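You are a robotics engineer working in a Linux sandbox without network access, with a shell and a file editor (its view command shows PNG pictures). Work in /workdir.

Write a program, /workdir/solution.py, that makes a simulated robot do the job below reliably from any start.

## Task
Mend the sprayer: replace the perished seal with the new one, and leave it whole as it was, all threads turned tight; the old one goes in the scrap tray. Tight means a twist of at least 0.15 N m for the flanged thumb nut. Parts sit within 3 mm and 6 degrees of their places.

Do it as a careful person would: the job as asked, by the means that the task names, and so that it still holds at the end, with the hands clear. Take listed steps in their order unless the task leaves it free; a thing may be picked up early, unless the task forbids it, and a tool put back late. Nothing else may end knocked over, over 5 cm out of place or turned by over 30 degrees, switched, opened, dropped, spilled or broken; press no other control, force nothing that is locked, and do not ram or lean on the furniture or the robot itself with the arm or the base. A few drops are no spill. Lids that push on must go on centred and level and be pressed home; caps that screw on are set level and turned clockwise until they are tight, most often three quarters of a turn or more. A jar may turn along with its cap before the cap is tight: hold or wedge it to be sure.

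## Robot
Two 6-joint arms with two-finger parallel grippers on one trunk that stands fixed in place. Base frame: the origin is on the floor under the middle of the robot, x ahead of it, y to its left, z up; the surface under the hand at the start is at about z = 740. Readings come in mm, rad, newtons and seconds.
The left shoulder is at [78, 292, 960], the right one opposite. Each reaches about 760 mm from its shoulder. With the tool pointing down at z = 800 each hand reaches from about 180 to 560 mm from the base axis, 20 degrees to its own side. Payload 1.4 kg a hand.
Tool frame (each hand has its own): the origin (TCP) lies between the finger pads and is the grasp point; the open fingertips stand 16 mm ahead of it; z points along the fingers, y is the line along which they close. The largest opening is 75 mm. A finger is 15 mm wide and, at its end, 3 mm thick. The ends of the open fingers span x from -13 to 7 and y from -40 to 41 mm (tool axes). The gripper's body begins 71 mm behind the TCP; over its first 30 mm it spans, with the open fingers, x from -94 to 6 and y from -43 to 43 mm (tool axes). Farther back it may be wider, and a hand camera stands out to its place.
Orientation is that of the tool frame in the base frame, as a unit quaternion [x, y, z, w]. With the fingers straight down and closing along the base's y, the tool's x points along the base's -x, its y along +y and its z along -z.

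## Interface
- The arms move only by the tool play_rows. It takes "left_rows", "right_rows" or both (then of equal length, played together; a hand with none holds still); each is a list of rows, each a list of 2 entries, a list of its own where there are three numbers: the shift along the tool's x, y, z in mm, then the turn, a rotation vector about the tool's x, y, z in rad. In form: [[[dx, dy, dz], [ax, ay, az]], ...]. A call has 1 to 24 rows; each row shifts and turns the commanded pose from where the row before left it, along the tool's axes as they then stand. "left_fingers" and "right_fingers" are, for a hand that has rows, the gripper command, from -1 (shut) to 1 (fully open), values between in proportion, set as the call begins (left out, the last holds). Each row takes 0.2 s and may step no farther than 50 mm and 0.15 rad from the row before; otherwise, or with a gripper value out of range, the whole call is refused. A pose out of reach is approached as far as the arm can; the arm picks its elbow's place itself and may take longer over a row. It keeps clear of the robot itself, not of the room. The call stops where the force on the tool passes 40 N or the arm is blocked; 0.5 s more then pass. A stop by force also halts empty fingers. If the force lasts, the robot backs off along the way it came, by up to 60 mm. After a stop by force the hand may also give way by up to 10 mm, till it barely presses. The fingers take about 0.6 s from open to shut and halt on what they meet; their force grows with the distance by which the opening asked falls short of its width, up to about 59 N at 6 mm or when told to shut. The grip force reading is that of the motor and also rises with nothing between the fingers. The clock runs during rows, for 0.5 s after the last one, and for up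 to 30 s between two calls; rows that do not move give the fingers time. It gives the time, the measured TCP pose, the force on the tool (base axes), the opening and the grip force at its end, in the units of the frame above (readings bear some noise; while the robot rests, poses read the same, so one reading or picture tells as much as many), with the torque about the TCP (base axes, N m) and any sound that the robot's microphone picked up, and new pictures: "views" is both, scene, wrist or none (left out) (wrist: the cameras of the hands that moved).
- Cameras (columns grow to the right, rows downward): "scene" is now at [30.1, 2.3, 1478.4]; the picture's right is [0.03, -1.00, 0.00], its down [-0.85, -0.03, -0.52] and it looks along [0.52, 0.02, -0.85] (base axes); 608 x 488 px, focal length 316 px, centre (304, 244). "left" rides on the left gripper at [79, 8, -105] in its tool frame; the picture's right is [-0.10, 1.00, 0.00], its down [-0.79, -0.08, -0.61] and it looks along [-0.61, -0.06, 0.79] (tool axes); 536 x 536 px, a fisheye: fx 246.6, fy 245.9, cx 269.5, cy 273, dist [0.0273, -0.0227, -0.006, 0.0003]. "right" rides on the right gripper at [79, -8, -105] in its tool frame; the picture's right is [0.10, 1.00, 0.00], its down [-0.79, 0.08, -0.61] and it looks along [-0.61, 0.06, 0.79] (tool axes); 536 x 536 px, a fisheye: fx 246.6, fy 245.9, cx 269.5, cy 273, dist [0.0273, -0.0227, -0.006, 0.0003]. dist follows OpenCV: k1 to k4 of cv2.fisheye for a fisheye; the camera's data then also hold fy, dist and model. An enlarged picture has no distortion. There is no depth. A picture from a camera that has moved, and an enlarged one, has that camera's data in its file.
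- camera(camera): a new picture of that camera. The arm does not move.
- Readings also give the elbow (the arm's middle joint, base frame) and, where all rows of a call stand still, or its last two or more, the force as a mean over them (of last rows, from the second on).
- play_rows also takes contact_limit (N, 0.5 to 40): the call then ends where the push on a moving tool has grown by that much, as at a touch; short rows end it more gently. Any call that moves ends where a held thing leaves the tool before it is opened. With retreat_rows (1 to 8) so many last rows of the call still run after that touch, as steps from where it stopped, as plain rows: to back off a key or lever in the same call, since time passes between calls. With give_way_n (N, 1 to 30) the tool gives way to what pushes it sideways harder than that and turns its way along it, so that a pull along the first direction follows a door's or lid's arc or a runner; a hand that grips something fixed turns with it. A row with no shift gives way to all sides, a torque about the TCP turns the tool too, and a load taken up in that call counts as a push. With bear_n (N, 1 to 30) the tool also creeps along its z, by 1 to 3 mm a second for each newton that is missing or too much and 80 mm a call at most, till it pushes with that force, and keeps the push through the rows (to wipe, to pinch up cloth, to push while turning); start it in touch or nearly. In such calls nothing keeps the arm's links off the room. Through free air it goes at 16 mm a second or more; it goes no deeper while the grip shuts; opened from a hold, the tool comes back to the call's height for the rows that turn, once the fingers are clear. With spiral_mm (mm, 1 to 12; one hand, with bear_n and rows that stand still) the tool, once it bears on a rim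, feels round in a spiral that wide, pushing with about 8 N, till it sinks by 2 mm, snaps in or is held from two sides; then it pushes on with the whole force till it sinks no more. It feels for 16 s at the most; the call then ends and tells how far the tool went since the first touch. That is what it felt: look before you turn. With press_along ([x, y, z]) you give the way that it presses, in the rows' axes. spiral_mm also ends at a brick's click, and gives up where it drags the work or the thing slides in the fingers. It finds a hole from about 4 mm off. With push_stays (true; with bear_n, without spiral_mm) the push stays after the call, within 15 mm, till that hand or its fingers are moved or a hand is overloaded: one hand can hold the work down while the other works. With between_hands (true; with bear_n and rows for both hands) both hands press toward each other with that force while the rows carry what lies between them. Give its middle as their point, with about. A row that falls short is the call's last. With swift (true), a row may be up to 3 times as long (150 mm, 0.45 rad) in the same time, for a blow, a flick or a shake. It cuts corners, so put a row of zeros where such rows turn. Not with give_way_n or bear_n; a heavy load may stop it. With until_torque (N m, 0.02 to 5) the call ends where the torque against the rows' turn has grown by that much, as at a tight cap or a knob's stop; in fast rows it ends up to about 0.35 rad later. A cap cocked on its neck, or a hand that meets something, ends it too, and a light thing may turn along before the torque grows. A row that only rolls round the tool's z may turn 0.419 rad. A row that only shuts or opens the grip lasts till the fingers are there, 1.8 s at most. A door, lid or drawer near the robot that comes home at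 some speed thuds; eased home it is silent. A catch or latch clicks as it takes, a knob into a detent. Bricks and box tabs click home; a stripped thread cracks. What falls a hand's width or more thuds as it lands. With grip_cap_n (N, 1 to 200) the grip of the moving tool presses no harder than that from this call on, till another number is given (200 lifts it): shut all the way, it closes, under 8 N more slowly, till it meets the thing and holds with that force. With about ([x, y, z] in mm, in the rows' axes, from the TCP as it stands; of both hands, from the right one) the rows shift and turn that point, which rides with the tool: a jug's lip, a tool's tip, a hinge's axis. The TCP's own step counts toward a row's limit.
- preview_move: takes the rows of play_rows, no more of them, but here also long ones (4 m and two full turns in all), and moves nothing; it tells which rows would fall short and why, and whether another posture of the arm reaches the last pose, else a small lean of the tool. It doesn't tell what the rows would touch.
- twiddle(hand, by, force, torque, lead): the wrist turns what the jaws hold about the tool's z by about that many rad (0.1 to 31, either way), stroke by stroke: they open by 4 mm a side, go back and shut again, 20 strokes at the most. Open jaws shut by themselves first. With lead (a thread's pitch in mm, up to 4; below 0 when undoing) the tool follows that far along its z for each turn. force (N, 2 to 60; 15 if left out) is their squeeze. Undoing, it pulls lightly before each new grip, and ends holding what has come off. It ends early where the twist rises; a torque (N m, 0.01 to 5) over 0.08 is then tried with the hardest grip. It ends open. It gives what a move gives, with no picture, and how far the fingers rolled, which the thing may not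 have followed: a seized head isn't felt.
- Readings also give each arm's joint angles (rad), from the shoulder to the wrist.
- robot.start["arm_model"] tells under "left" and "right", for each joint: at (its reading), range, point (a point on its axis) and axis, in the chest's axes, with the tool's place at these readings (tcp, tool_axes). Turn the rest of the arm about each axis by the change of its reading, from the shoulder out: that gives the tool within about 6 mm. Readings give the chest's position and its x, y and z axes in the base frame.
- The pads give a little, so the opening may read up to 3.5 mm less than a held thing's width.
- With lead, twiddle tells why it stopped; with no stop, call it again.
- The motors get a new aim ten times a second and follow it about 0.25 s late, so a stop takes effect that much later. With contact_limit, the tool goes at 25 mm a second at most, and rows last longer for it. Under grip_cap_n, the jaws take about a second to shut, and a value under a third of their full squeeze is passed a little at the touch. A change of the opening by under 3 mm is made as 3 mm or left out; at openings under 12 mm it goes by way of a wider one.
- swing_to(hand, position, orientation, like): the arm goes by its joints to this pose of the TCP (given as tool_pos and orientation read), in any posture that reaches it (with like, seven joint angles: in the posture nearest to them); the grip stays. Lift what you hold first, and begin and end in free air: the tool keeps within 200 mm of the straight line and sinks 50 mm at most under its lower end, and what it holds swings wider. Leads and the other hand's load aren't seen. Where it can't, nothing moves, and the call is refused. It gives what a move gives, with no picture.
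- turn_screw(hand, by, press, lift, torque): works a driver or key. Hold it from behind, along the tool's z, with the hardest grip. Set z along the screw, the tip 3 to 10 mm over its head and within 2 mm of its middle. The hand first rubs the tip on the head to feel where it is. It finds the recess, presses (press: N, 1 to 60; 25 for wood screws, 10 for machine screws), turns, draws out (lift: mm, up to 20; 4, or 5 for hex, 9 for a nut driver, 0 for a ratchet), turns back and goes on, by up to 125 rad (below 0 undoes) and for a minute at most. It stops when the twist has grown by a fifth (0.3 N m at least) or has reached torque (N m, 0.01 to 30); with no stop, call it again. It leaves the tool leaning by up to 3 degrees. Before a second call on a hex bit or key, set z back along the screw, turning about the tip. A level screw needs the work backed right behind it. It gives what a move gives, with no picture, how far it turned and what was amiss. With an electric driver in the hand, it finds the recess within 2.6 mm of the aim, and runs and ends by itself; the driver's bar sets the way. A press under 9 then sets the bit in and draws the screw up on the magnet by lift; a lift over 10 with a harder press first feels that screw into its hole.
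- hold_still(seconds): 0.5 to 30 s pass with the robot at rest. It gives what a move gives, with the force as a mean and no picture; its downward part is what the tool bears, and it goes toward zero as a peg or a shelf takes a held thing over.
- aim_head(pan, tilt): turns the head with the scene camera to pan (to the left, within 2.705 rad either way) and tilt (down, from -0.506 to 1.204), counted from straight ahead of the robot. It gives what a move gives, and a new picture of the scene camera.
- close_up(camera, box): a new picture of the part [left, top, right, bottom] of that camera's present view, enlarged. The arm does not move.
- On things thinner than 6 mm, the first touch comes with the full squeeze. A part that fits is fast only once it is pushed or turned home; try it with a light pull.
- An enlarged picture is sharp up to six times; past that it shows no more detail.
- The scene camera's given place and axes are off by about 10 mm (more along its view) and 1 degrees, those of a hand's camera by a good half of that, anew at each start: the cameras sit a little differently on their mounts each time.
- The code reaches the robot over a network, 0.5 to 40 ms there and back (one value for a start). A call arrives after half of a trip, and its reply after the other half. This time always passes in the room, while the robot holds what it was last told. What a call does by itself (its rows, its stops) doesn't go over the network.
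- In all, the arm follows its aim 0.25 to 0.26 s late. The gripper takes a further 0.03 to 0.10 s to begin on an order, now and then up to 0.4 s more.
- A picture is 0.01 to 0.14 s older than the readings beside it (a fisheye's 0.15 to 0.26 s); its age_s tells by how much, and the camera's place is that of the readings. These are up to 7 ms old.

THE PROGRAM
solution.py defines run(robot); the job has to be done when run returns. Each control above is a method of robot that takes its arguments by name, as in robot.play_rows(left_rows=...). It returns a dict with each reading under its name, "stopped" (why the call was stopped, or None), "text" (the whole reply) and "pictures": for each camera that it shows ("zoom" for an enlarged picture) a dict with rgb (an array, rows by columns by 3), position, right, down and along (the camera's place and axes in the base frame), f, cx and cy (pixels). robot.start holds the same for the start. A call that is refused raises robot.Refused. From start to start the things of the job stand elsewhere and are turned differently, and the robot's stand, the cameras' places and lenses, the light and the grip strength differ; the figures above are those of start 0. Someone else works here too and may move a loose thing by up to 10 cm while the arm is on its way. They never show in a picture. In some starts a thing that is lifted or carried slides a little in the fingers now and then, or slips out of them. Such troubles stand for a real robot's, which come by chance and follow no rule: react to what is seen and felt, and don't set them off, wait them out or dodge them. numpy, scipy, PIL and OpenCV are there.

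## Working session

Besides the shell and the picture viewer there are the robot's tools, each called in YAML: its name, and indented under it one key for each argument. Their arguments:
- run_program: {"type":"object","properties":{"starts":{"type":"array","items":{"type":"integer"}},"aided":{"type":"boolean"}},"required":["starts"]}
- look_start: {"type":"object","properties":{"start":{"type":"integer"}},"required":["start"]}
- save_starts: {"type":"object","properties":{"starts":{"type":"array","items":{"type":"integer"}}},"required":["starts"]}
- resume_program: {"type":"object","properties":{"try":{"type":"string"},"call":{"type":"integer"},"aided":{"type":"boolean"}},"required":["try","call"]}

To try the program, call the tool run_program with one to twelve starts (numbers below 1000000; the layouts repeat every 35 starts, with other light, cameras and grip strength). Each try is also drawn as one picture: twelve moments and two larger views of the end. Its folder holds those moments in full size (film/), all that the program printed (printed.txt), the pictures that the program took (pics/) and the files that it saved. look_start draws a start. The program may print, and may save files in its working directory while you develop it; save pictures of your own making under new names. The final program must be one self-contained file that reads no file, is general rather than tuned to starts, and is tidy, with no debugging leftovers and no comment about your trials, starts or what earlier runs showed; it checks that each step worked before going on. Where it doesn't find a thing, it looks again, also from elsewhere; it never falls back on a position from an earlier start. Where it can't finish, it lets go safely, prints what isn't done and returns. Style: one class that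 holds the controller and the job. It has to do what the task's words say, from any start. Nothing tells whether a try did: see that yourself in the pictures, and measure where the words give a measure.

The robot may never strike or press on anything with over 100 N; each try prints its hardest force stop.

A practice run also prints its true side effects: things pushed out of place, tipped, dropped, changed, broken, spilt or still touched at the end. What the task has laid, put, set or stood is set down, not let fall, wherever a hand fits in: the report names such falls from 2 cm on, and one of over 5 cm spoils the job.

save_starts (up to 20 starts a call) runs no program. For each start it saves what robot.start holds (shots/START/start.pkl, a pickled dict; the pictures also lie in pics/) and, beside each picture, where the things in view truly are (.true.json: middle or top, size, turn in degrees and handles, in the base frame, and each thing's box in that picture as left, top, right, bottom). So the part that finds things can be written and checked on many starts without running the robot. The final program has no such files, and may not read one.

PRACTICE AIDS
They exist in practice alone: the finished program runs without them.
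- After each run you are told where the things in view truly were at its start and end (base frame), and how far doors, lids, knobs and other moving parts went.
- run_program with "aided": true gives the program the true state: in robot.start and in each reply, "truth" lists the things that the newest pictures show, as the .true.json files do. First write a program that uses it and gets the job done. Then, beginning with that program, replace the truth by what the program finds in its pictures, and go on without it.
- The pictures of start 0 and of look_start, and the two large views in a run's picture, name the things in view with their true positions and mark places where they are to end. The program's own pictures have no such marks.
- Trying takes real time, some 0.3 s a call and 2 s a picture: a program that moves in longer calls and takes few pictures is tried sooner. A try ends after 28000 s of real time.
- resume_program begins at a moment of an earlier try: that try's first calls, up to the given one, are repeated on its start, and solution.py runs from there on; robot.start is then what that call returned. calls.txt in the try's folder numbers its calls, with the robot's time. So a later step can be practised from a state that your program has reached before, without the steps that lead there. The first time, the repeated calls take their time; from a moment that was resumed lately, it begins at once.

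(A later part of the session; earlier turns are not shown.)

```bash
cd /workdir && ls && cat b.sh fin.sh && wc -l src/*.py && cat e15.py
```

```text
__pycache__
b.sh
base.py
cal1.py
e1.py
e10.py
e11.py
e12.py
e13.py
e14.py
e15.py
e16.py
e17.py
e18.py
e19.py
e2.py
e20.py
e3.py
e4.py
e5.py
e6.py
e7.py
e8.py
e9.py
ed.py
fin.sh
fing.py
items.pkl
kin.py
m1.py
m2.py
m3.py
mont.py
off.py
p0.txt
p1.txt
pics
plan.py
runs
shots
show.sh
solution.py
src
src_027
start0
summ.py
t.py
t1.py
t2.py
t20.py
t21.py
t22.py
t23.py
t24.py
t25.py
t26.py
t27.py
t28.py
t29.py
t3.py
t30.py
t30b.py
t31.py
t32.py
t33.py
t34.py
t35.py
t36.py
t37.py
t38.py
t4.py
t5.py
v1.py
vis.py
#!/bin/bash
cd /workdir; cat src/a_head.py src/a_parts.py src/b_core.py $(ls src/c_*.py 2>/dev/null) src/dev.py $1 > solution.py; python3 -m py_compile solution.py
#!/bin/bash
cd /workdir; cat src/a_head.py src/a_parts.py src/b_core.py src/c_*.py src/z_run.py > solution.py; python3 -m py_compile solution.py
   25 src/a_head.py
   52 src/a_parts.py
  594 src/b_core.py
  140 src/c_1find.py
  161 src/c_2hand.py
  512 src/c_3steps.py
   93 src/dev.py
    4 src/z_run.py
 1581 total
def run(robot):
    j=Dev(robot); P('wall',time.strftime('%X'))
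    try:
        j.mend()
    except Exception:
        P(traceback.format_exc()); print('EXC',traceback.format_exc()[-300:])
    j.state(); P('wall',time.strftime('%X'),'cpu',time.process_time())
```

```bash
cd /workdir && cat src/a_head.py src/a_parts.py src/b_core.py
```

```text
"""Mend the sprayer: strip the valve, scrap the perished seal, rebuild it on the new one.

Lengths are in mm and poses are 4 x 4 matrices. The bench frame has its origin on the
table under the valve's stem, z up and -y along the valve's handle.
"""
from contextlib import suppress

import cv2
import numpy as np
from scipy.optimize import least_squares
from scipy.spatial.transform import Rotation

UP = np.array([0.0, 0.0, 1.0])
STILL = [[0, 0, 0], [0, 0, 0]]
HANDS = ("left", "right")
SIDE = {"left": 1, "right": -1}
JOINTS = [0, 1, 3, 4, 5, 6]
TABLE_Z = 740.0
PLATFORM_X = 180.0
STEM_TOP = 139.0
THREAD_TOP = 131.3
PITCH = 1.25
TIGHT = 0.3
HARD_GRIP = 55
ABOVE_SEAL = ("strainer", "face", "ring", "nut")
PLATE = (55.0, 85.1)
FINGER_OUTLINE = (
    ([(7, 39.0, 12.6), (7, 39.73, 10.22), (7, 40.84, 4.12), (7, 42.37, -4.32), (7, 43.81, -11.98)], 2.0),
    ([(7, 38.0, 13.4), (7, 38.8, 13.4)], 0.2),
    ([(3.6, 37.5, 16.2), (-4.5, 37.5, 16.25)], 1.0),
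    ([(-6.6, 37.5, 15.5), (-12.55, 37.5, 9.12), (-18.87, 37.5, 2.11), (-22.9, 37.5, -3.66)], 1.5),
)
PINCH = np.array([1.0, 0.0, 13.0])
FINGERTIP = np.array([3.0, 0.0, 16.3])
CAMERA = np.array([79.0, 0.0, -105.0])

# Heights count from a part's foot. seat: where the foot belongs on the stem. circles: edges, as
# (radius, height). tubes: the body, as (inner, outer, bottom, top). patch: a circle on which it
# has its tint, log(red / green) and log(blue / green). grip: the fingertips' height, the width
# there and the squeeze. least: the smallest opening that this grip may read.
SEAL = dict(
    seat=82, radius=22.5, height=10, grip=(2.5, 45, 14), least=40.5, soft=True, patch=(14, 10),
    circles=[(22.4, 9.55), (22.35, 0.2), (5.02, 8.85), (6.2, 10.1)], tubes=[(5, 22.4, 0, 9.5)])
PARTS = {
    "old seal": dict(SEAL, tint=(0.27, -0.28)),
    "new seal": dict(SEAL, tint=(-1.08, -0.75)),
    "strainer": dict(
        seat=92, radius=24.5, height=12, grip=(2.5, 49, 16), least=45.5, patch=(15, 12), tint=(0.0, -0.04),
        circles=[(24.05, 12), (24.4, 0.3), (21, 12), (9, 12), (5.02, 10.8), (6.2, 12)],
        tubes=[(5, 24.3, 0, 11.6)]),
    "face": dict(
        seat=104, radius=26.5, height=20, grip=(13, 40, 18), least=36.5, patch=(11, 20), tint=(0.02, -0.07),
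        circles=[(26.5, 9.25), (26.5, 0.25), (20, 19.74), (19.97, 10.2), (5.02, 19.02), (6.25, 20.2)],
        tubes=[(5, 26.5, 0, 9.3), (5, 20, 9, 19.7)]),
    "ring": dict(
        seat=114, radius=29, height=10, grip=(2.5, 58, 25), least=24, soft=True, patch=(25.5, 10), tint=(-0.95, 0.78),
        circles=[(29, 9.3), (29, 0.22), (20.76, 8.3), (20.78, 1.03), (22.24, 9.91)],
        tubes=[(20.8, 29, 0, 9.2)]),
    "nut": dict(
        seat=124, radius=23.5, height=20, grip=(7, 28, 34), least=24.5, patch=(10, 20), tint=(0.22, -1.07),
        circles=[(23.5, 2.4), (13.8, 19.7), (4.3, 19.1), (5.24, 19.85)],
        tubes=[(4.3, 23.5, 0, 2.4), (4.3, 14, 1.5, 19.6)]),
    "tray": dict(radius=65, height=30, patch=(30, 4), tint=(1.5, -0.13)),
}
UPTURNED = {
    "face": dict(
        PARTS["face"], grip=(12, 53, 18), least=49.5,
        circles=[(26.5, 19.5), (26.5, 10.5), (5.02, 19.0), (6.25, 20.1)],
        tubes=[(5, 26.5, 10.7, 19.6), (5, 20, 0.3, 11)]),
    "nut": dict(
        PARTS["nut"], grip=(12, 47, 25), least=43.5,
        circles=[(23.5, 19.8), (23.5, 17.6), (4.3, 19.1), (5.24, 20)],
        tubes=[(4.3, 23.5, 17.6, 19.8), (4.3, 14, 0.4, 18.5)]),
}
VALVE_TUBES = [(-1, 25, 62, 82), (-1, 15, 45, 63), (-1, 4.45, 81, 125), (-1, 3.4, 124, STEM_TOP)]
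BARE_TINTS = {0.0: (0.02, -0.08), 8.0: (0.17, -1.33)}


class Unfinished(Exception):
    """A step could not be done."""


class Dropped(Exception):
    """The held part has left the fingers."""


class SprayerJob:
    """The controller of both arms, their cameras and the job."""

    def __init__(self, robot):
        self.robot = robot
        self.now = robot.start
        chest = self.pose(np.array(self.now["chest axes"]).T, self.now["chest position"])
        self.arm = {hand: self.arm_model(self.now["arm_model"][hand], chest) for hand in HANDS}
        self.room = self.pose(at=(0, 0, -TABLE_Z))
        self.base = {hand: self.room for hand in HANDS}
        self.offsets = {hand: np.zeros(6) for hand in HANDS}
        self.mount = {hand: np.eye(4) for hand in HANDS}
        self.trim = {hand: np.eye(4) for hand in HANDS}
        self.sightings = {hand: [] for hand in HANDS}
        self.aim = {hand: self.joints(hand) for hand in HANDS}
        play = np.array([4, 10, 10, 7, 5, 5]) * 1e-3
        self.play = {hand: np.array([-play, play]) for hand in HANDS}
        self.parts = dict(PARTS)
        self.stack = ["old seal", *ABOVE_SEAL]
        self.lying = {}
        self.held = {hand: None for hand in HANDS}
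        self.hand, self.lean, self.facing, self.stroke = "left", 0.0, 0.0, (0.0, 0.0)
        self.active = self.handover = None

    # ------------------------------------------------------------------ geometry

    @staticmethod
    def pose(turn=None, at=(0, 0, 0)):
        """A pose from a rotation (matrix or rotation vector) and a position."""
        pose = np.eye(4)
        if turn is not None:
            turn = np.asarray(turn, float)
            pose[:3, :3] = turn if turn.ndim == 2 else cv2.Rodrigues(turn)[0]
        pose[:3, 3] = at
        return pose

    @staticmethod
    def inverse(pose):
        return np.linalg.inv(pose)

    @staticmethod
    def apply(pose, points):
        return np.asarray(points, float) @ pose[:3, :3].T + pose[:3, 3]

    @staticmethod
    def unit(vectors):
        return vectors / np.maximum(np.linalg.norm(vectors, axis=-1, keepdims=True), 1e-9)

    @staticmethod
    def gap(goal, pose):
        """The shift and the turn that lead from pose to goal, as six numbers."""
        turn = Rotation.from_matrix(goal[:3, :3] @ pose[:3, :3].T).as_rotvec()
        return np.r_[goal[:3, 3] - pose[:3, 3], turn]

    def nudged(self, pose, shift=(0, 0, 0), turn=(0, 0, 0), about=None):
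        """The pose turned about a point (its own origin by default) and shifted."""
        about = pose[:3, 3] if about is None else np.asarray(about, float)
        return self.pose(turn, about + shift) @ self.pose(at=-about) @ pose

    def stance(self, at, heading, lean):
        """A tool pose with the fingers down and leaning toward the heading, away from the camera."""
        turn = Rotation.from_euler("ZY", [heading, -lean]).as_matrix()
        return self.pose(turn @ np.diag([-1.0, 1.0, -1.0]), at)

    # ------------------------------------------------------------------ kinematics

    def arm_model(self, model, chest):
        left, _, right = np.linalg.svd(np.array(model["tool_axes"]).T)
        return dict(
            at=np.array(model["at"])[JOINTS],
            range=np.array(model["range"])[JOINTS],
            points=self.apply(chest, np.array(model["point"])[JOINTS]),
            axes=self.unit(np.array(model["axis"])[JOINTS] @ chest[:3, :3].T),
            tool=chest @ self.pose(left @ right, model["tcp"]))

    def forward(self, hand, angles):
        """The tool's pose in the robot's frame and its Jacobian."""
        arm, pose, axes, points = self.arm[hand], np.eye(4), [], []
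        for axis, point, angle in zip(arm["axes"], arm["points"], angles - arm["at"]):
            axes.append(pose[:3, :3] @ axis)
            points.append(self.apply(pose, point))
            joint = self.pose(axis * angle)
            joint[:3, 3] = point - joint[:3, :3] @ point
            pose = pose @ joint
        pose = pose @ arm["tool"]
        return pose, np.hstack([np.cross(axes, pose[:3, 3] - points), axes]).T

    def solve(self, hand, goal, angles):
        """Joint readings that bring the tool to a bench pose, and by how much they miss it."""
        goal = self.inverse(self.base[hand]) @ self.inverse(self.trim[hand]) @ goal
        low, high = self.arm[hand]["range"].T
        low = np.maximum(low + 0.04, [-9, -9, 0.4, -9, -9, -9])
        weight = np.array([1, 1, 1, 200, 200, 200])
        for _ in range(40):
            pose, jacobian = self.forward(hand, angles + self.offsets[hand])
            miss = self.gap(goal, pose) * weight
            if np.linalg.norm(miss) < 0.02:
                break
            jacobian = jacobian * weight[:, None]
            step = np.linalg.solve(jacobian.T @ jacobian + 9 * np.eye(6), jacobian.T @ miss)
            angles = np.clip(angles + step * min(1, 0.3 / np.abs(step).max()), low, high - 0.04)
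        return angles, np.linalg.norm(miss)

    def read_pose(self, hand):
        turn = Rotation.from_quat(self.now[hand + "_orientation"]).as_matrix()
        return self.pose(turn, self.now[hand + "_tool_pos"])

    def joints(self, hand):
        """The joint readings, sharpened with the finer reading of the tool's pose."""
        angles = np.array(self.now[hand + "_joint angles"])[JOINTS]
        pose, jacobian = self.forward(hand, angles)
        noise = np.diag([0.1] * 3 + [1e-3] * 3) ** 2 / 8e-4 ** 2
        miss = self.gap(self.read_pose(hand), pose)
        return angles + jacobian.T @ np.linalg.solve(jacobian @ jacobian.T + noise, miss)

    def tool(self, hand):
        """Where the tool truly is in the bench frame, as far as is known."""
        return self.tool_at(hand, self.joints(hand))

    def tool_at(self, hand, angles):
        return self.trim[hand] @ self.base[hand] @ self.forward(hand, angles + self.offsets[hand])[0]

    def heading(self, hand, at):
        """The direction from the shoulder to a point."""
        away = np.asarray(at) - self.apply(self.base[hand], self.arm[hand]["points"][0])
        return np.arctan2(away[1], away[0])

    def ahead(self, hand, at):
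        """How far a point lies ahead of the platform that the arms stand on."""
        return self.apply(self.inverse(self.base[hand]), at)[0] - PLATFORM_X

    def reaches(self, hand, goal):
        angles, miss = self.solve(hand, goal, self.arm[hand]["at"])
        return miss < 0.5 and angles[2] > 0.65

    def learn(self, hand, seen):
        """Take in a tool pose seen by the camera: refit the joints' offsets and the robot's stand."""
        self.sightings[hand].append((self.joints(hand), seen))
        kept = []
        for angles, pose in reversed(self.sightings[hand]):
            if all(np.abs(angles - other).max() > 0.08 for other, _ in kept):
                kept.append((angles, pose))
        self.sightings[hand] = kept[::-1]

        def base(x):
            return self.pose(x[9] * UP, x[6:9]) @ self.room

        def misses(x):
            rows = [x / np.array([0.03, 0.03, 0.03, 0.05, 0.05, 0.05, 15, 15, 2, 0.04])]
            for angles, pose in kept:
                miss = self.gap(pose, base(x) @ self.forward(hand, angles + x[:6])[0])
                rows.append(miss / np.array([0.8] * 3 + [0.006] * 3))
            return np.concatenate(rows)

        x = least_squares(misses, np.zeros(10), x_scale=[0.01] * 6 + [4] * 3 + [0.01], max_nfev=6).x
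        self.offsets[hand], self.base[hand], self.trim[hand] = x[:6], base(x), np.eye(4)
        self.trim[hand] = self.pose(at=seen[:3, 3] - self.tool(hand)[:3, 3])

    # ------------------------------------------------------------------ motion

    def call(self, name, **arguments):
        reply = getattr(self.robot, name)(**arguments)
        if "left_tool_pos" in reply:
            self.now = reply
        return reply

    def play_rows(self, hand, rows, **options):
        for first in range(0, len(rows), 24):
            reply = self.call("play_rows", **{hand + "_rows": rows[first:first + 24]}, **options)
            short = "out of reach" in reply["text"]
            if short or reply["stopped"]:
                self.aim[hand] = self.joints(hand) + short * self.play[hand].mean(0)
            if self.held[hand] and reply[hand + "_grip_width"] < self.parts[self.held[hand][0]]["least"] - 6:
                raise Dropped
            if short or reply["stopped"]:
                return False
        return True

    def row(self, pose, way):
        """A shift and a turn as a row, which counts along the tool's axes."""
        return (np.reshape(way, (2, 3)) @ pose[:3, :3]).tolist()

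    def follow(self, hand, path, free=True, **options):
        """Lead the tool through bench poses, one a row, pulling each joint across its play."""
        angles = anchor = self.joints(hand)
        play, last, rows = self.play[hand], self.forward(hand, self.aim[hand])[0], []
        for goal in path:
            angles, miss = self.solve(hand, goal, angles)
            if miss > 30:
                raise Unfinished(f"a place is out of the {hand} arm's reach")
            anchor = np.clip(anchor, angles - 0.004, angles + 0.004)
            way = (angles - anchor) / 0.004
            shares = np.array([1 - way, 1 + way]) / 2
            self.aim[hand] = angles + (shares * play).sum(0)
            whole = self.gap(self.forward(hand, self.aim[hand])[0], last)
            parts = int(np.ceil(max(np.linalg.norm(whole[:3]) / 48, np.linalg.norm(whole[3:]) / 0.145, 1)))
            for _ in range(parts):
                rows.append(self.row(last, whole / parts))
                last = self.nudged(last, whole[:3] / parts, whole[3:] / parts)
        if not self.play_rows(hand, rows, **options):
            return False
        if free:
            play += 0.4 * shares * np.clip(angles - self.joints(hand), -0.02, 0.02)
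            np.clip(play, -0.05, 0.05, out=play)
        return True

    def clear_of_body(self, hand, *goals):
        """Whether the arm keeps off the robot's own body on a way through these poses."""
        poses = [self.aim[hand]] + [self.solve(hand, goal, self.arm[hand]["at"])[0] for goal in goals]
        poses = [self.forward(hand, angles)[0] for angles in poses]
        rows = [self.row(last, self.gap(pose, last)) for last, pose in zip(poses, poses[1:])]
        return "robot's body" not in self.call("preview_move", **{hand + "_rows": rows})["text"]

    def bearing(self, hand, tool):
        """The direction that a tool pose faces, within half a turn of the arm's own."""
        own = self.heading(hand, tool[:3, 3])
        return own + (np.arctan2(-tool[0, 1], tool[1, 1]) - own + np.pi) % (2 * np.pi) - np.pi

    def line_of_poses(self, hand, start, goal, speed):
        """Poses from start to goal at up to speed mm a row, easing in and out."""
        spin = (self.bearing(hand, goal) - self.bearing(hand, start)) * UP
        way = self.gap(self.nudged(goal, turn=-spin), start)
        length = max(np.linalg.norm(way[:3]), np.linalg.norm(way[3:] + spin) * 230)
        count = int(1.5 * length / speed + min(2, length / 4)) + 1
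        shares = (1 - np.cos(np.pi * np.arange(1, count + 1) / count)) / 2
        return [self.nudged(self.nudged(start, s * way[:3], s * way[3:]), turn=s * spin) for s in shares]

    def move(self, hand, *goals, speed=35.0, free=True):
        """Go in straight lines through poses; a grip that merely slackens is no reason to stop."""
        for _ in range(3):
< truncated lines 317-427 >
...lf, view, shape, pose, reach):
        """Pair the shape's visible edge points with the picture's edges within reach mm."""
        points, tangents = shape(self.apply(self.inverse(pose), view["eye"]))
        points, tangents = self.apply(pose, points), tangents @ pose[:3, :3].T
        pixels = self.project(view, points)
        keep = self.shows(view, pixels)
        for place, tubes, boxes in view["solids"]:
            local = self.inverse(view["pose"] @ place)
            keep &= ~self.hidden(self.apply(local, points), self.apply(local, view["eye"]), tubes, boxes)
        if keep.sum() < 3:
            return None
        points, pixels = points[keep], pixels[keep]
        along = self.unit(self.project(view, points + 0.2 * tangents[keep]) - pixels)
        normals = along[:, ::-1] * [-1, 1]
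        reach = max(1.5, reach * view["f"][0] / np.linalg.norm(points.mean(0) - view["eye"]))
        offsets, strength = self.edge_offsets(view, pixels, normals, reach)
        slopes = np.stack([((self.project(view, points + 0.1 * axis) - pixels) * normals).sum(1) * 10
                           for axis in np.eye(3)], 1)
        return points, slopes, offsets, np.clip((strength - 1.5) / 5, 0, 1), np.full(len(points), reach / 3)

    def fit(self, views, shape, pose, reaches, middle=(0, 0, 0), doubt=(30, 30, 30, 0.2, 0.2, 0.2), prior=None):
        """Refine a shape's pose on the edges; gives the pose and the share of edge points that agree."""
        prior = pose if prior is None else prior
        stiffness, centre = np.diag(1 / np.square(doubt, dtype=float)), self.pose(at=middle)
        for reach in reaches:
            pairs = [pair for pair in (self.match(view, shape, pose, reach) for view in views) if pair]
            if not pairs:
                return pose, 0.0
            points, slopes, offsets, trust, spread = map(np.concatenate, zip(*pairs))
            pivot = self.apply(pose, middle)
            jacobian = np.hstack([slopes, np.cross(points - pivot, slopes)])
            pull, step = stiffness @ self.gap(prior @ centre, pose @ centre), np.zeros(6)
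            for _ in range(6):
                weight = trust / (1 + ((offsets - jacobian @ step) / spread) ** 2) ** 2 / (2 * spread) ** 2
                step = np.linalg.solve(stiffness + jacobian.T @ (jacobian * weight[:, None]),
                                       pull + jacobian.T @ (weight * offsets))
            pose = self.nudged(pose, step[:3], step[3:], pivot)
        return pose, float(np.mean((np.abs(offsets - jacobian @ step) < 2 * spread) * (trust > 0.2)))

    @staticmethod
    def edge_field(view, blur):
        """The direction of the edges at each pixel (as a doubled angle), whatever their contrast."""
        image = np.sqrt(view["image"] + 10)
        gx, gy = cv2.Sobel(image, cv2.CV_32F, 1, 0) / 8, cv2.Sobel(image, cv2.CV_32F, 0, 1) / 8
        xx, xy, yy = (gx * gx).mean(2), (gx * gy).mean(2), (gy * gy).mean(2)
        return cv2.GaussianBlur(np.dstack([xx - yy, 2 * xy]) / (xx + yy + 0.04)[..., None], (0, 0), blur)

    def agreement(self, view, field, points, tangents):
        """For each row of edge points, how well the picture's edges run along them."""
        pixels = self.project(view, points)
        u, v = np.moveaxis(self.unit(self.project(view, points + 0.5 * tangents) - pixels), -1, 0)
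        edges = self.sample(field, pixels)
        return ((edges[..., 0] * (v * v - u * u) - edges[..., 1] * 2 * u * v) * self.shows(view, pixels)).mean(1)

    def sweep(self, view, shape, poses, middle, span, step, keep=4):
        """Swing each pose about the camera by up to span rad; gives the poses that suit the edges best."""
        field, eye, found = self.edge_field(view, max(1.0, 0.6 * step * view["f"][0])), view["eye"], []
        grid = np.arange(-span, span + 1e-9, step)
        for pose in poses:
            points, tangents = shape(self.apply(self.inverse(pose), eye))
            sight = self.unit(self.apply(pose, middle) - eye)
            across = self.unit(np.cross(sight, view["pose"][:3, 1]))
            turns = (grid[:, None, None] * across + grid[:, None] * np.cross(sight, across)).reshape(-1, 3)
            swings = Rotation.from_rotvec(turns).as_matrix().transpose(0, 2, 1)
            merit = self.agreement(view, field, (self.apply(pose, points) - eye) @ swings + eye,
                                   tangents @ pose[:3, :3].T @ swings)
            found.append((merit.max(), self.nudged(pose, turn=turns[merit.argmax()], about=eye)))
        return [pose for _, pose in sorted(found, key=lambda item: -item[0])[:keep]]

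    # ------------------------------------------------------------------ shapes

    @staticmethod
    def circle(radius, z, centre=(0, 0)):
        angles = np.linspace(0, 2 * np.pi, int(12 + 2.5 * radius), endpoint=False)
        cos, sin = np.cos(angles), np.sin(angles)
        return (np.stack([centre[0] + radius * cos, centre[1] + radius * sin, z + 0 * cos], 1),
                np.stack([-sin, cos, 0 * cos], 1))

    def line(self, start, end, spacing):
        start, way = np.asarray(start, float), np.subtract(end, start)
        count = max(1, int(np.linalg.norm(way) / spacing))
        return start + ((np.arange(count) + 0.5) / count)[:, None] * way, np.tile(self.unit(way), (count, 1))

    def rod(self, start, end, radius, eye, spacing):
        """The two outlines of a cylinder."""
        axis = self.unit(np.subtract(end, start))
        toward = eye - start - axis * (axis @ (eye - start))
        cos = min(1.0, radius / np.linalg.norm(toward))
        toward = self.unit(toward)
        sides = [radius * (cos * toward + s * np.sqrt(1 - cos * cos) * np.cross(axis, toward)) for s in (-1, 1)]
        return [self.line(start + side, end + side, spacing) for side in sides]

    def hidden(self, points, eye, tubes=(), boxes=()):
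        """Which points a tube about z (radii, heights) or a box hides from the eye."""
        steps = np.r_[np.arange(0.7, 12, 0.7), np.arange(12, 40, 1.5), np.arange(40, 170, 3.0)]
        rays = points[:, None] + steps[:, None] * self.unit(eye - points)[:, None]
        radius, z = np.hypot(rays[..., 0], rays[..., 1]), rays[..., 2]
        inside = np.zeros(radius.shape, bool)
        for inner, outer, bottom, top in tubes:
            inside |= (radius > inner + 0.4) & (radius < outer - 0.4) & (z > bottom + 0.4) & (z < top - 0.4)
        for low, high in boxes:
            inside |= ((rays > low) & (rays < high)).all(-1)
        return inside.any(1)

    def visible(self, edges, eye, tubes=(), boxes=()):
        points, tangents = (np.vstack(column) for column in zip(*edges))
        keep = ~self.hidden(points, eye, tubes, boxes)
        return points[keep], tangents[keep]

    def finger_shape(self, eye):
        """The outline of the fully open fingertips in the tool's frame."""
        edges = [self.line(np.multiply(start, (1, side, 1)), np.multiply(end, (1, side, 1)), spacing)
                 for outline, spacing in FINGER_OUTLINE for start, end in zip(outline, outline[1:])
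                 for side in (-1, 1)]
        return self.visible(edges, eye)

    @staticmethod
    def hand_boxes(opening):
        """Boxes in the tool's frame that hold the fingers and the gripper's body."""
        boxes = [((-95, -45, -150), (8, 45, -68))]
        for back, top, bottom, thick in ((-10, 8, 16.5, 4), (-24, -4, 10, 6), (-45, -24, -4, 12), (-95, -90, -24, 28)):
            inner, outer = opening / 2 + 0.5, opening / 2 + thick
            boxes += [((back, inner, top), (7.5, outer, bottom)), ((back, -outer, top), (7.5, -inner, bottom))]
        return boxes

    def part_edges(self, name, z=0.0):
        part = self.parts[name]
        return ([self.circle(radius, z + height) for radius, height in part["circles"]],
                [(inner, outer, z + bottom, z + top) for inner, outer, bottom, top in part["tubes"]])

    def part_shape(self, name, blocked=(), squash=1.0):
        """The shape of a part that stands on z = 0, squashed along y and partly hidden by further tubes."""
        edges, tubes = self.part_edges(name)
        scale = np.array([1, squash, 1])
        return lambda eye: [column * scale for column in self.visible(edges, eye / scale, [*tubes, *blocked])]

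    def stand_shape(self, eye):
        """The shape of the stand with the parts that are on it now."""
        edges, tubes = [self.circle(2.96, STEM_TOP), self.circle(4.45, 125.3)], list(VALVE_TUBES)
        edges += self.rod(84 * UP, 124 * UP, 4.45, eye, 1.5) + self.rod(126 * UP, 137.5 * UP, 3.95, eye, 1.0)
        if not self.stack:
            edges.append(self.circle(25, 82))
        for axis, (half, other) in enumerate((PLATE, PLATE[::-1])):
            for side in (-1, 1):
                out, along = side * np.eye(3)[axis], (other - 5) * np.eye(3)[1 - axis]
                middle = out * (half - 0.2) + UP * (4.2 if eye @ out > half else 11.7)
                edges.append(self.line(middle - along, middle + along, 5.0))
        edges += [self.circle(5.15, 15.4, (x, y)) for x in (-42.25, 42.25) for y in (-72.25, 72.25)]
        for name in self.stack:
            more, solid = self.part_edges(name, self.parts[name]["seat"])
            edges, tubes = edges + more, tubes + solid
        handle = self.rod(np.array([0, -65, 39.8]), np.array([0, -122, 30.6]), 12.7, eye, 5.0)
        block = ((-22, -25, 0), (22, 25, 45))
        pieces = (self.visible(edges, eye, tubes, [block, ((-12, -127, 20), (12, -14, 55))]),
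                  self.visible(handle, eye, tubes, [block]))
        return tuple(np.vstack(column) for column in zip(*pieces))

    # ------------------------------------------------------------------ finding the stand

    def top_view(self, view, x, y, z):
        """The picture as seen from straight above, on the grid x by y at height z, and what of it is shown."""
        points = np.stack([*np.meshgrid(x, y, indexing="ij"), np.full((len(x), len(y)), float(z))], -1)
        pixels = self.project(view, points)
        return self.sample(view["image"], pixels), self.shows(view, pixels)

    def dark_plates(self, view):
        """The likeliest places and turns of the stand's plate, a dark oblong on a light table."""
        x, y = np.arange(250, 720, 4.0), np.arange(-500, 500, 4.0)
        light = np.log(self.top_view(view, x, y, 10)[0].mean(2) + 15)
        u, v = np.meshgrid(*[np.arange(-132, 133, 4.0)] * 2, indexing="ij")
        yaws, merits = np.arange(0, np.pi, np.pi / 18), []
        for yaw in yaws:
            a, b = u * np.cos(yaw) + v * np.sin(yaw), v * np.cos(yaw) - u * np.sin(yaw)
            within = np.abs(a) < PLATE[0], np.abs(b) < PLATE[1]
            zones = [within[0] & within[1]]
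            zones += [within[1] & (np.abs(s * a - PLATE[0] - 14) < 8) for s in (-1, 1)]
            zones += [within[0] & (np.abs(s * b - PLATE[1] - 14) < 8) for s in (-1, 1)]
            means = [cv2.filter2D(light, -1, zone / zone.sum()) for zone in zones]
            merits.append(np.min(means[1:], 0) + np.mean(means[1:], 0) - 2 * means[0])
        merits = np.array(merits)
        for _ in range(3):
            k, i, j = np.unravel_index(merits.argmax(), merits.shape)
            merits[:, np.hypot(x[:, None] - x[i], y - y[j]) < 100] = -np.inf
            yield np.array([x[i], y[j], 0]), yaws[k]

    def find_stand(self):
        """Find the stand with the head's camera and make it the origin of the bench frame."""
        whole, middle, doubt = self.look("scene"), 50 * UP, (30, 30, 10, 0.02, 0.02, 0.2)
        for at, yaw in self.dark_plates(whole):
            near = self.zoom("scene", whole, at + middle, 170)
            guesses = [self.pose((yaw + half + turn) * UP, at)
                       for half in (0, np.pi) for turn in (-0.2, -0.1, 0, 0.1, 0.2)]
            stand, share = max((self.fit([near], self.stand_shape, guess, (6, 4, 3, 2, 1.5), middle, doubt)
                                for guess in self.sweep(near, self.stand_shape, guesses, middle, 0.04, 0.004)),
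                               key=lambda fit: fit[1])
            if share > 0.55:
                sight = self.apply(stand, middle) - near["eye"]
                foot = near["eye"] + sight * (middle[2] - near["eye"][2]) / sight[2] - middle
                self.room = self.inverse(self.pose(np.arctan2(stand[1, 0], stand[0, 0]) * UP, foot)) @ self.room
                self.base = {hand: self.room for hand in HANDS}
                return True
        return False

    def find_fingers(self, hand):
        """See where the open fingertips are, which tells how the hand's camera sits on its mount."""
        tool, middle, whole = self.tool(hand), 10 * UP, self.look(hand)
        tips = self.apply(tool, middle)
        guesses = [self.nudged(tool, (tips - whole["eye"]) * k) for k in np.arange(-0.12, 0.13, 0.04)]
        views = [dict(view, solids=[]) for view in (whole, self.zoom(hand, whole, tips, 56))]
        doubt = (30, 30, 30, 0.02, 0.02, 0.02)
        seen, share = max((self.fit(views, self.finger_shape,
                                    self.nudged(tool, self.apply(guess, middle) - tips),
                                    (3, 2, 1, 1, 0.6, 0.4), middle, doubt)
                           for guess in self.sweep(whole, self.finger_shape, guesses, middle, 0.14, 0.008)),
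                          key=lambda fit: fit[1])
        if share < 0.75:
            return False
        self.mount[hand] = self.inverse(seen) @ tool @ self.mount[hand]
        return True

    def fit_stand(self, views):
        """The stand's pose in a hand's views, sought ever more widely, and the share of edges that agree."""
        middle, here, fine = 70 * UP, np.eye(4), (3, 2, 1.2, 0.8, 0.6)
        best = self.fit(views, self.stand_shape, here, fine, middle)
        sight = middle - views[0]["eye"]
        for size, span in ((0.025, 0.06), (0.08, 0.22)):
            if best[1] > 0.75:
                break
            guesses = [self.nudged(here, sight * depth, self.unit(sight) * roll + UP * yaw, middle)
                       for depth in (-size, 0, size) for roll in (-size, 0, size) for yaw in (-size, 0, size)]
            for guess in self.sweep(views[0], self.stand_shape, guesses, middle, span, span / 14, 6):
                guess = self.fit(views[:1], self.stand_shape, guess, np.array([6, 5, 4, 3, 2]) * (0.3 + 9 * size), middle)[0]
                best = max(best, self.fit(views, self.stand_shape, guess, fine, middle), key=lambda fit: fit[1])
        return best

    def sight_stand(self, hand, views):
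        """Correct the arm's model and a hand's views by the stand in them; tells whether it was seen."""
        stand, share = self.fit_stand(views)
        if share < 0.62:
            return False
        self.learn(hand, self.inverse(stand) @ self.tool(hand))
        for view in views:
            view["pose"] = self.inverse(stand) @ view["pose"]
            view["eye"] = view["pose"][:3, 3]
        return True
```

```bash
cd /workdir && sed -n 235,355p src/b_core.py
```

```text
        return [self.nudged(self.nudged(start, s * way[:3], s * way[3:]), turn=s * spin) for s in shares]

    def move(self, hand, *goals, speed=35.0, free=True):
        """Go in straight lines through poses; a grip that merely slackens is no reason to stop."""
        for _ in range(3):
            path = [self.tool(hand)]
            for goal in goals:
                path += self.line_of_poses(hand, path[-1], goal, speed)
            if self.follow(hand, path[1:], free):
                return True
            if "left the tool" not in (self.now["stopped"] or ""):
                break
            self.play_rows(hand, [STILL] * 2)
        return False

    def bend(self, hand, goal):
        """Go to a pose by turning all joints evenly, as a wide turn of the wrist needs."""
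        start, end = self.joints(hand), self.solve(hand, goal, self.arm[hand]["at"])[0]
        shares = (1 - np.cos(np.linspace(0, np.pi, 25)[1:])) / 2
        return self.follow(hand, [self.tool_at(hand, start + share * (end - start)) for share in shares])

    def settle(self, hand, goal, within=0.6, speed=20.0, tries=8):
        """Go to a pose in free air and creep up on it until the readings agree."""
        play = self.play[hand].copy()
        for _ in range(tries):
            miss = self.gap(goal, self.tool(hand))
            if np.linalg.norm(miss[:3]) < within and np.linalg.norm(miss[3:]) < 0.015 * max(1, within):
                return True
            if not self.move(hand, goal, speed=speed):
                break
        if np.linalg.norm(self.gap(goal, self.tool(hand))[:3]) < within + 2:
            return True
        self.play[hand] = play
        return False

    def fingers(self, hand, opening, force=None):
        """Set the opening, or shut with a force; gives the opening that results."""
        options = {hand + "_fingers": float(np.clip(opening / 37.5 - 1, -1, 1))}
        if force:
            options["grip_cap_n"] = force
        for _ in range(2):
            if self.play_rows(hand, [STILL] * (4 if force else 2), **options):
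                break
        return self.now[hand + "_grip_width"]

    # ------------------------------------------------------------------ pictures

    def view(self, picture, hand=None):
        """A picture with its camera's pose in the bench frame."""
        left, _, right = np.linalg.svd(np.array([picture[k] for k in ("right", "down", "along")]).T)
        camera = self.pose(left @ right, picture["position"])
        solids = []
        if hand:
            on_tool = self.mount[hand] @ self.inverse(self.read_pose(hand)) @ camera
            camera = self.tool(hand) @ on_tool
            solids.append((self.inverse(on_tool), (), self.hand_boxes(self.now[hand + "_grip_width"])))
        else:
            camera = self.room @ camera
        image = cv2.GaussianBlur(picture["rgb"].astype(np.float32), (0, 0), 0.8)
        return dict(pose=camera, eye=camera[:3, 3], image=image, dist=picture.get("dist"), solids=solids,
                    f=np.array([picture["f"], picture.get("fy", picture["f"])]),
                    centre=np.array([picture["cx"], picture["cy"]]))

    def look(self, camera):
        picture = self.call("camera", camera=camera)["pictures"][camera]
        return self.view(picture, camera if camera in HANDS else None)

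    def zoom(self, camera, whole, at, radius):
        """An enlarged picture of a ball round a point, which the whole view shows."""
        height, width = whole["image"].shape[:2]
        half = np.clip(whole["f"][0] * radius / np.linalg.norm(at - whole["eye"]), 40, 130)
        half = half * np.array([width / height, 1])
        middle = np.clip(self.project(whole, at), half, np.array([width, height]) - half)
        box = [int(v) for v in (*(middle - half), *(middle + half))]
        picture = self.call("close_up", camera=camera, box=box)["pictures"]["zoom"]
        return self.view(picture, camera if camera in HANDS else None)

    @staticmethod
    def project(view, points):
        local = (points - view["eye"]) @ view["pose"][:3, :3]
        if view["dist"] is None:
            return view["centre"] + view["f"] * local[..., :2] / np.maximum(local[..., 2:], 1e-3)
        radius = np.maximum(np.linalg.norm(local[..., :2], axis=-1, keepdims=True), 1e-9)
        angle = np.arctan2(radius, local[..., 2:])
        bent = angle * np.polyval([*view["dist"][::-1], 1], angle * angle)
        return view["centre"] + view["f"] * local[..., :2] * bent / radius

    @staticmethod
    def sample(image, pixels):
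        """The image's values at pixel positions (rows by columns by 2)."""
        pixels = (pixels - 0.5).astype(np.float32)
        return cv2.remap(image, pixels[..., 0], pixels[..., 1], cv2.INTER_LINEAR, borderMode=cv2.BORDER_REPLICATE)

    @staticmethod
    def shows(view, pixels):
        inside = ((pixels > 4) & (pixels < np.array(view["image"].shape[1::-1]) - 4)).all(-1)
        if view["dist"] is not None:
            inside &= np.linalg.norm(pixels - view["centre"], axis=-1) < 255
        return inside

    # ------------------------------------------------------------------ fitting shapes to edges

    def edge_offsets(self, view, pixels, normals, reach):
        """How far along each normal the best edge lies, in pixels, and how strong it is."""
        steps = np.arange(-reach - 1.5, reach + 1.6, 0.5)
        values = self.sample(view["image"], pixels[:, None] + steps[:, None] * normals[:, None])
        light = (values[:, 2:] + values[:, :-2]).mean(-1) / 2
        slope = np.sqrt(((values[:, 2:] - values[:, :-2]) ** 2).mean(-1) * 140 / (light + 20))
        before, middle, after, steps = slope[:, :-2], slope[:, 1:-1], slope[:, 2:], steps[2:-2]
        merit = middle * (middle >= before) * (middle > after) * np.exp(-0.5 * (steps / (0.8 * reach)) ** 2)
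        best = np.arange(len(pixels)), merit.argmax(1)
        bend = np.minimum(before[best] - 2 * middle[best] + after[best], -1e-6)
        found = merit[best] > 0
        return found * (steps[best[1]] + 0.25 * (before[best] - after[best]) / bend), found * middle[best]

    def match(self, view, shape, pose, reach):
        """Pair the shape's visible edge points with the picture's edges within reach mm."""
        points, tangents = shape(self.apply(self.inverse(pose), view["eye"]))
        points, tangents = self.apply(pose, points), tangents @ pose[:3, :3].T
        pixels = self.project(view, points)
        keep = self.shows(view, pixels)
```

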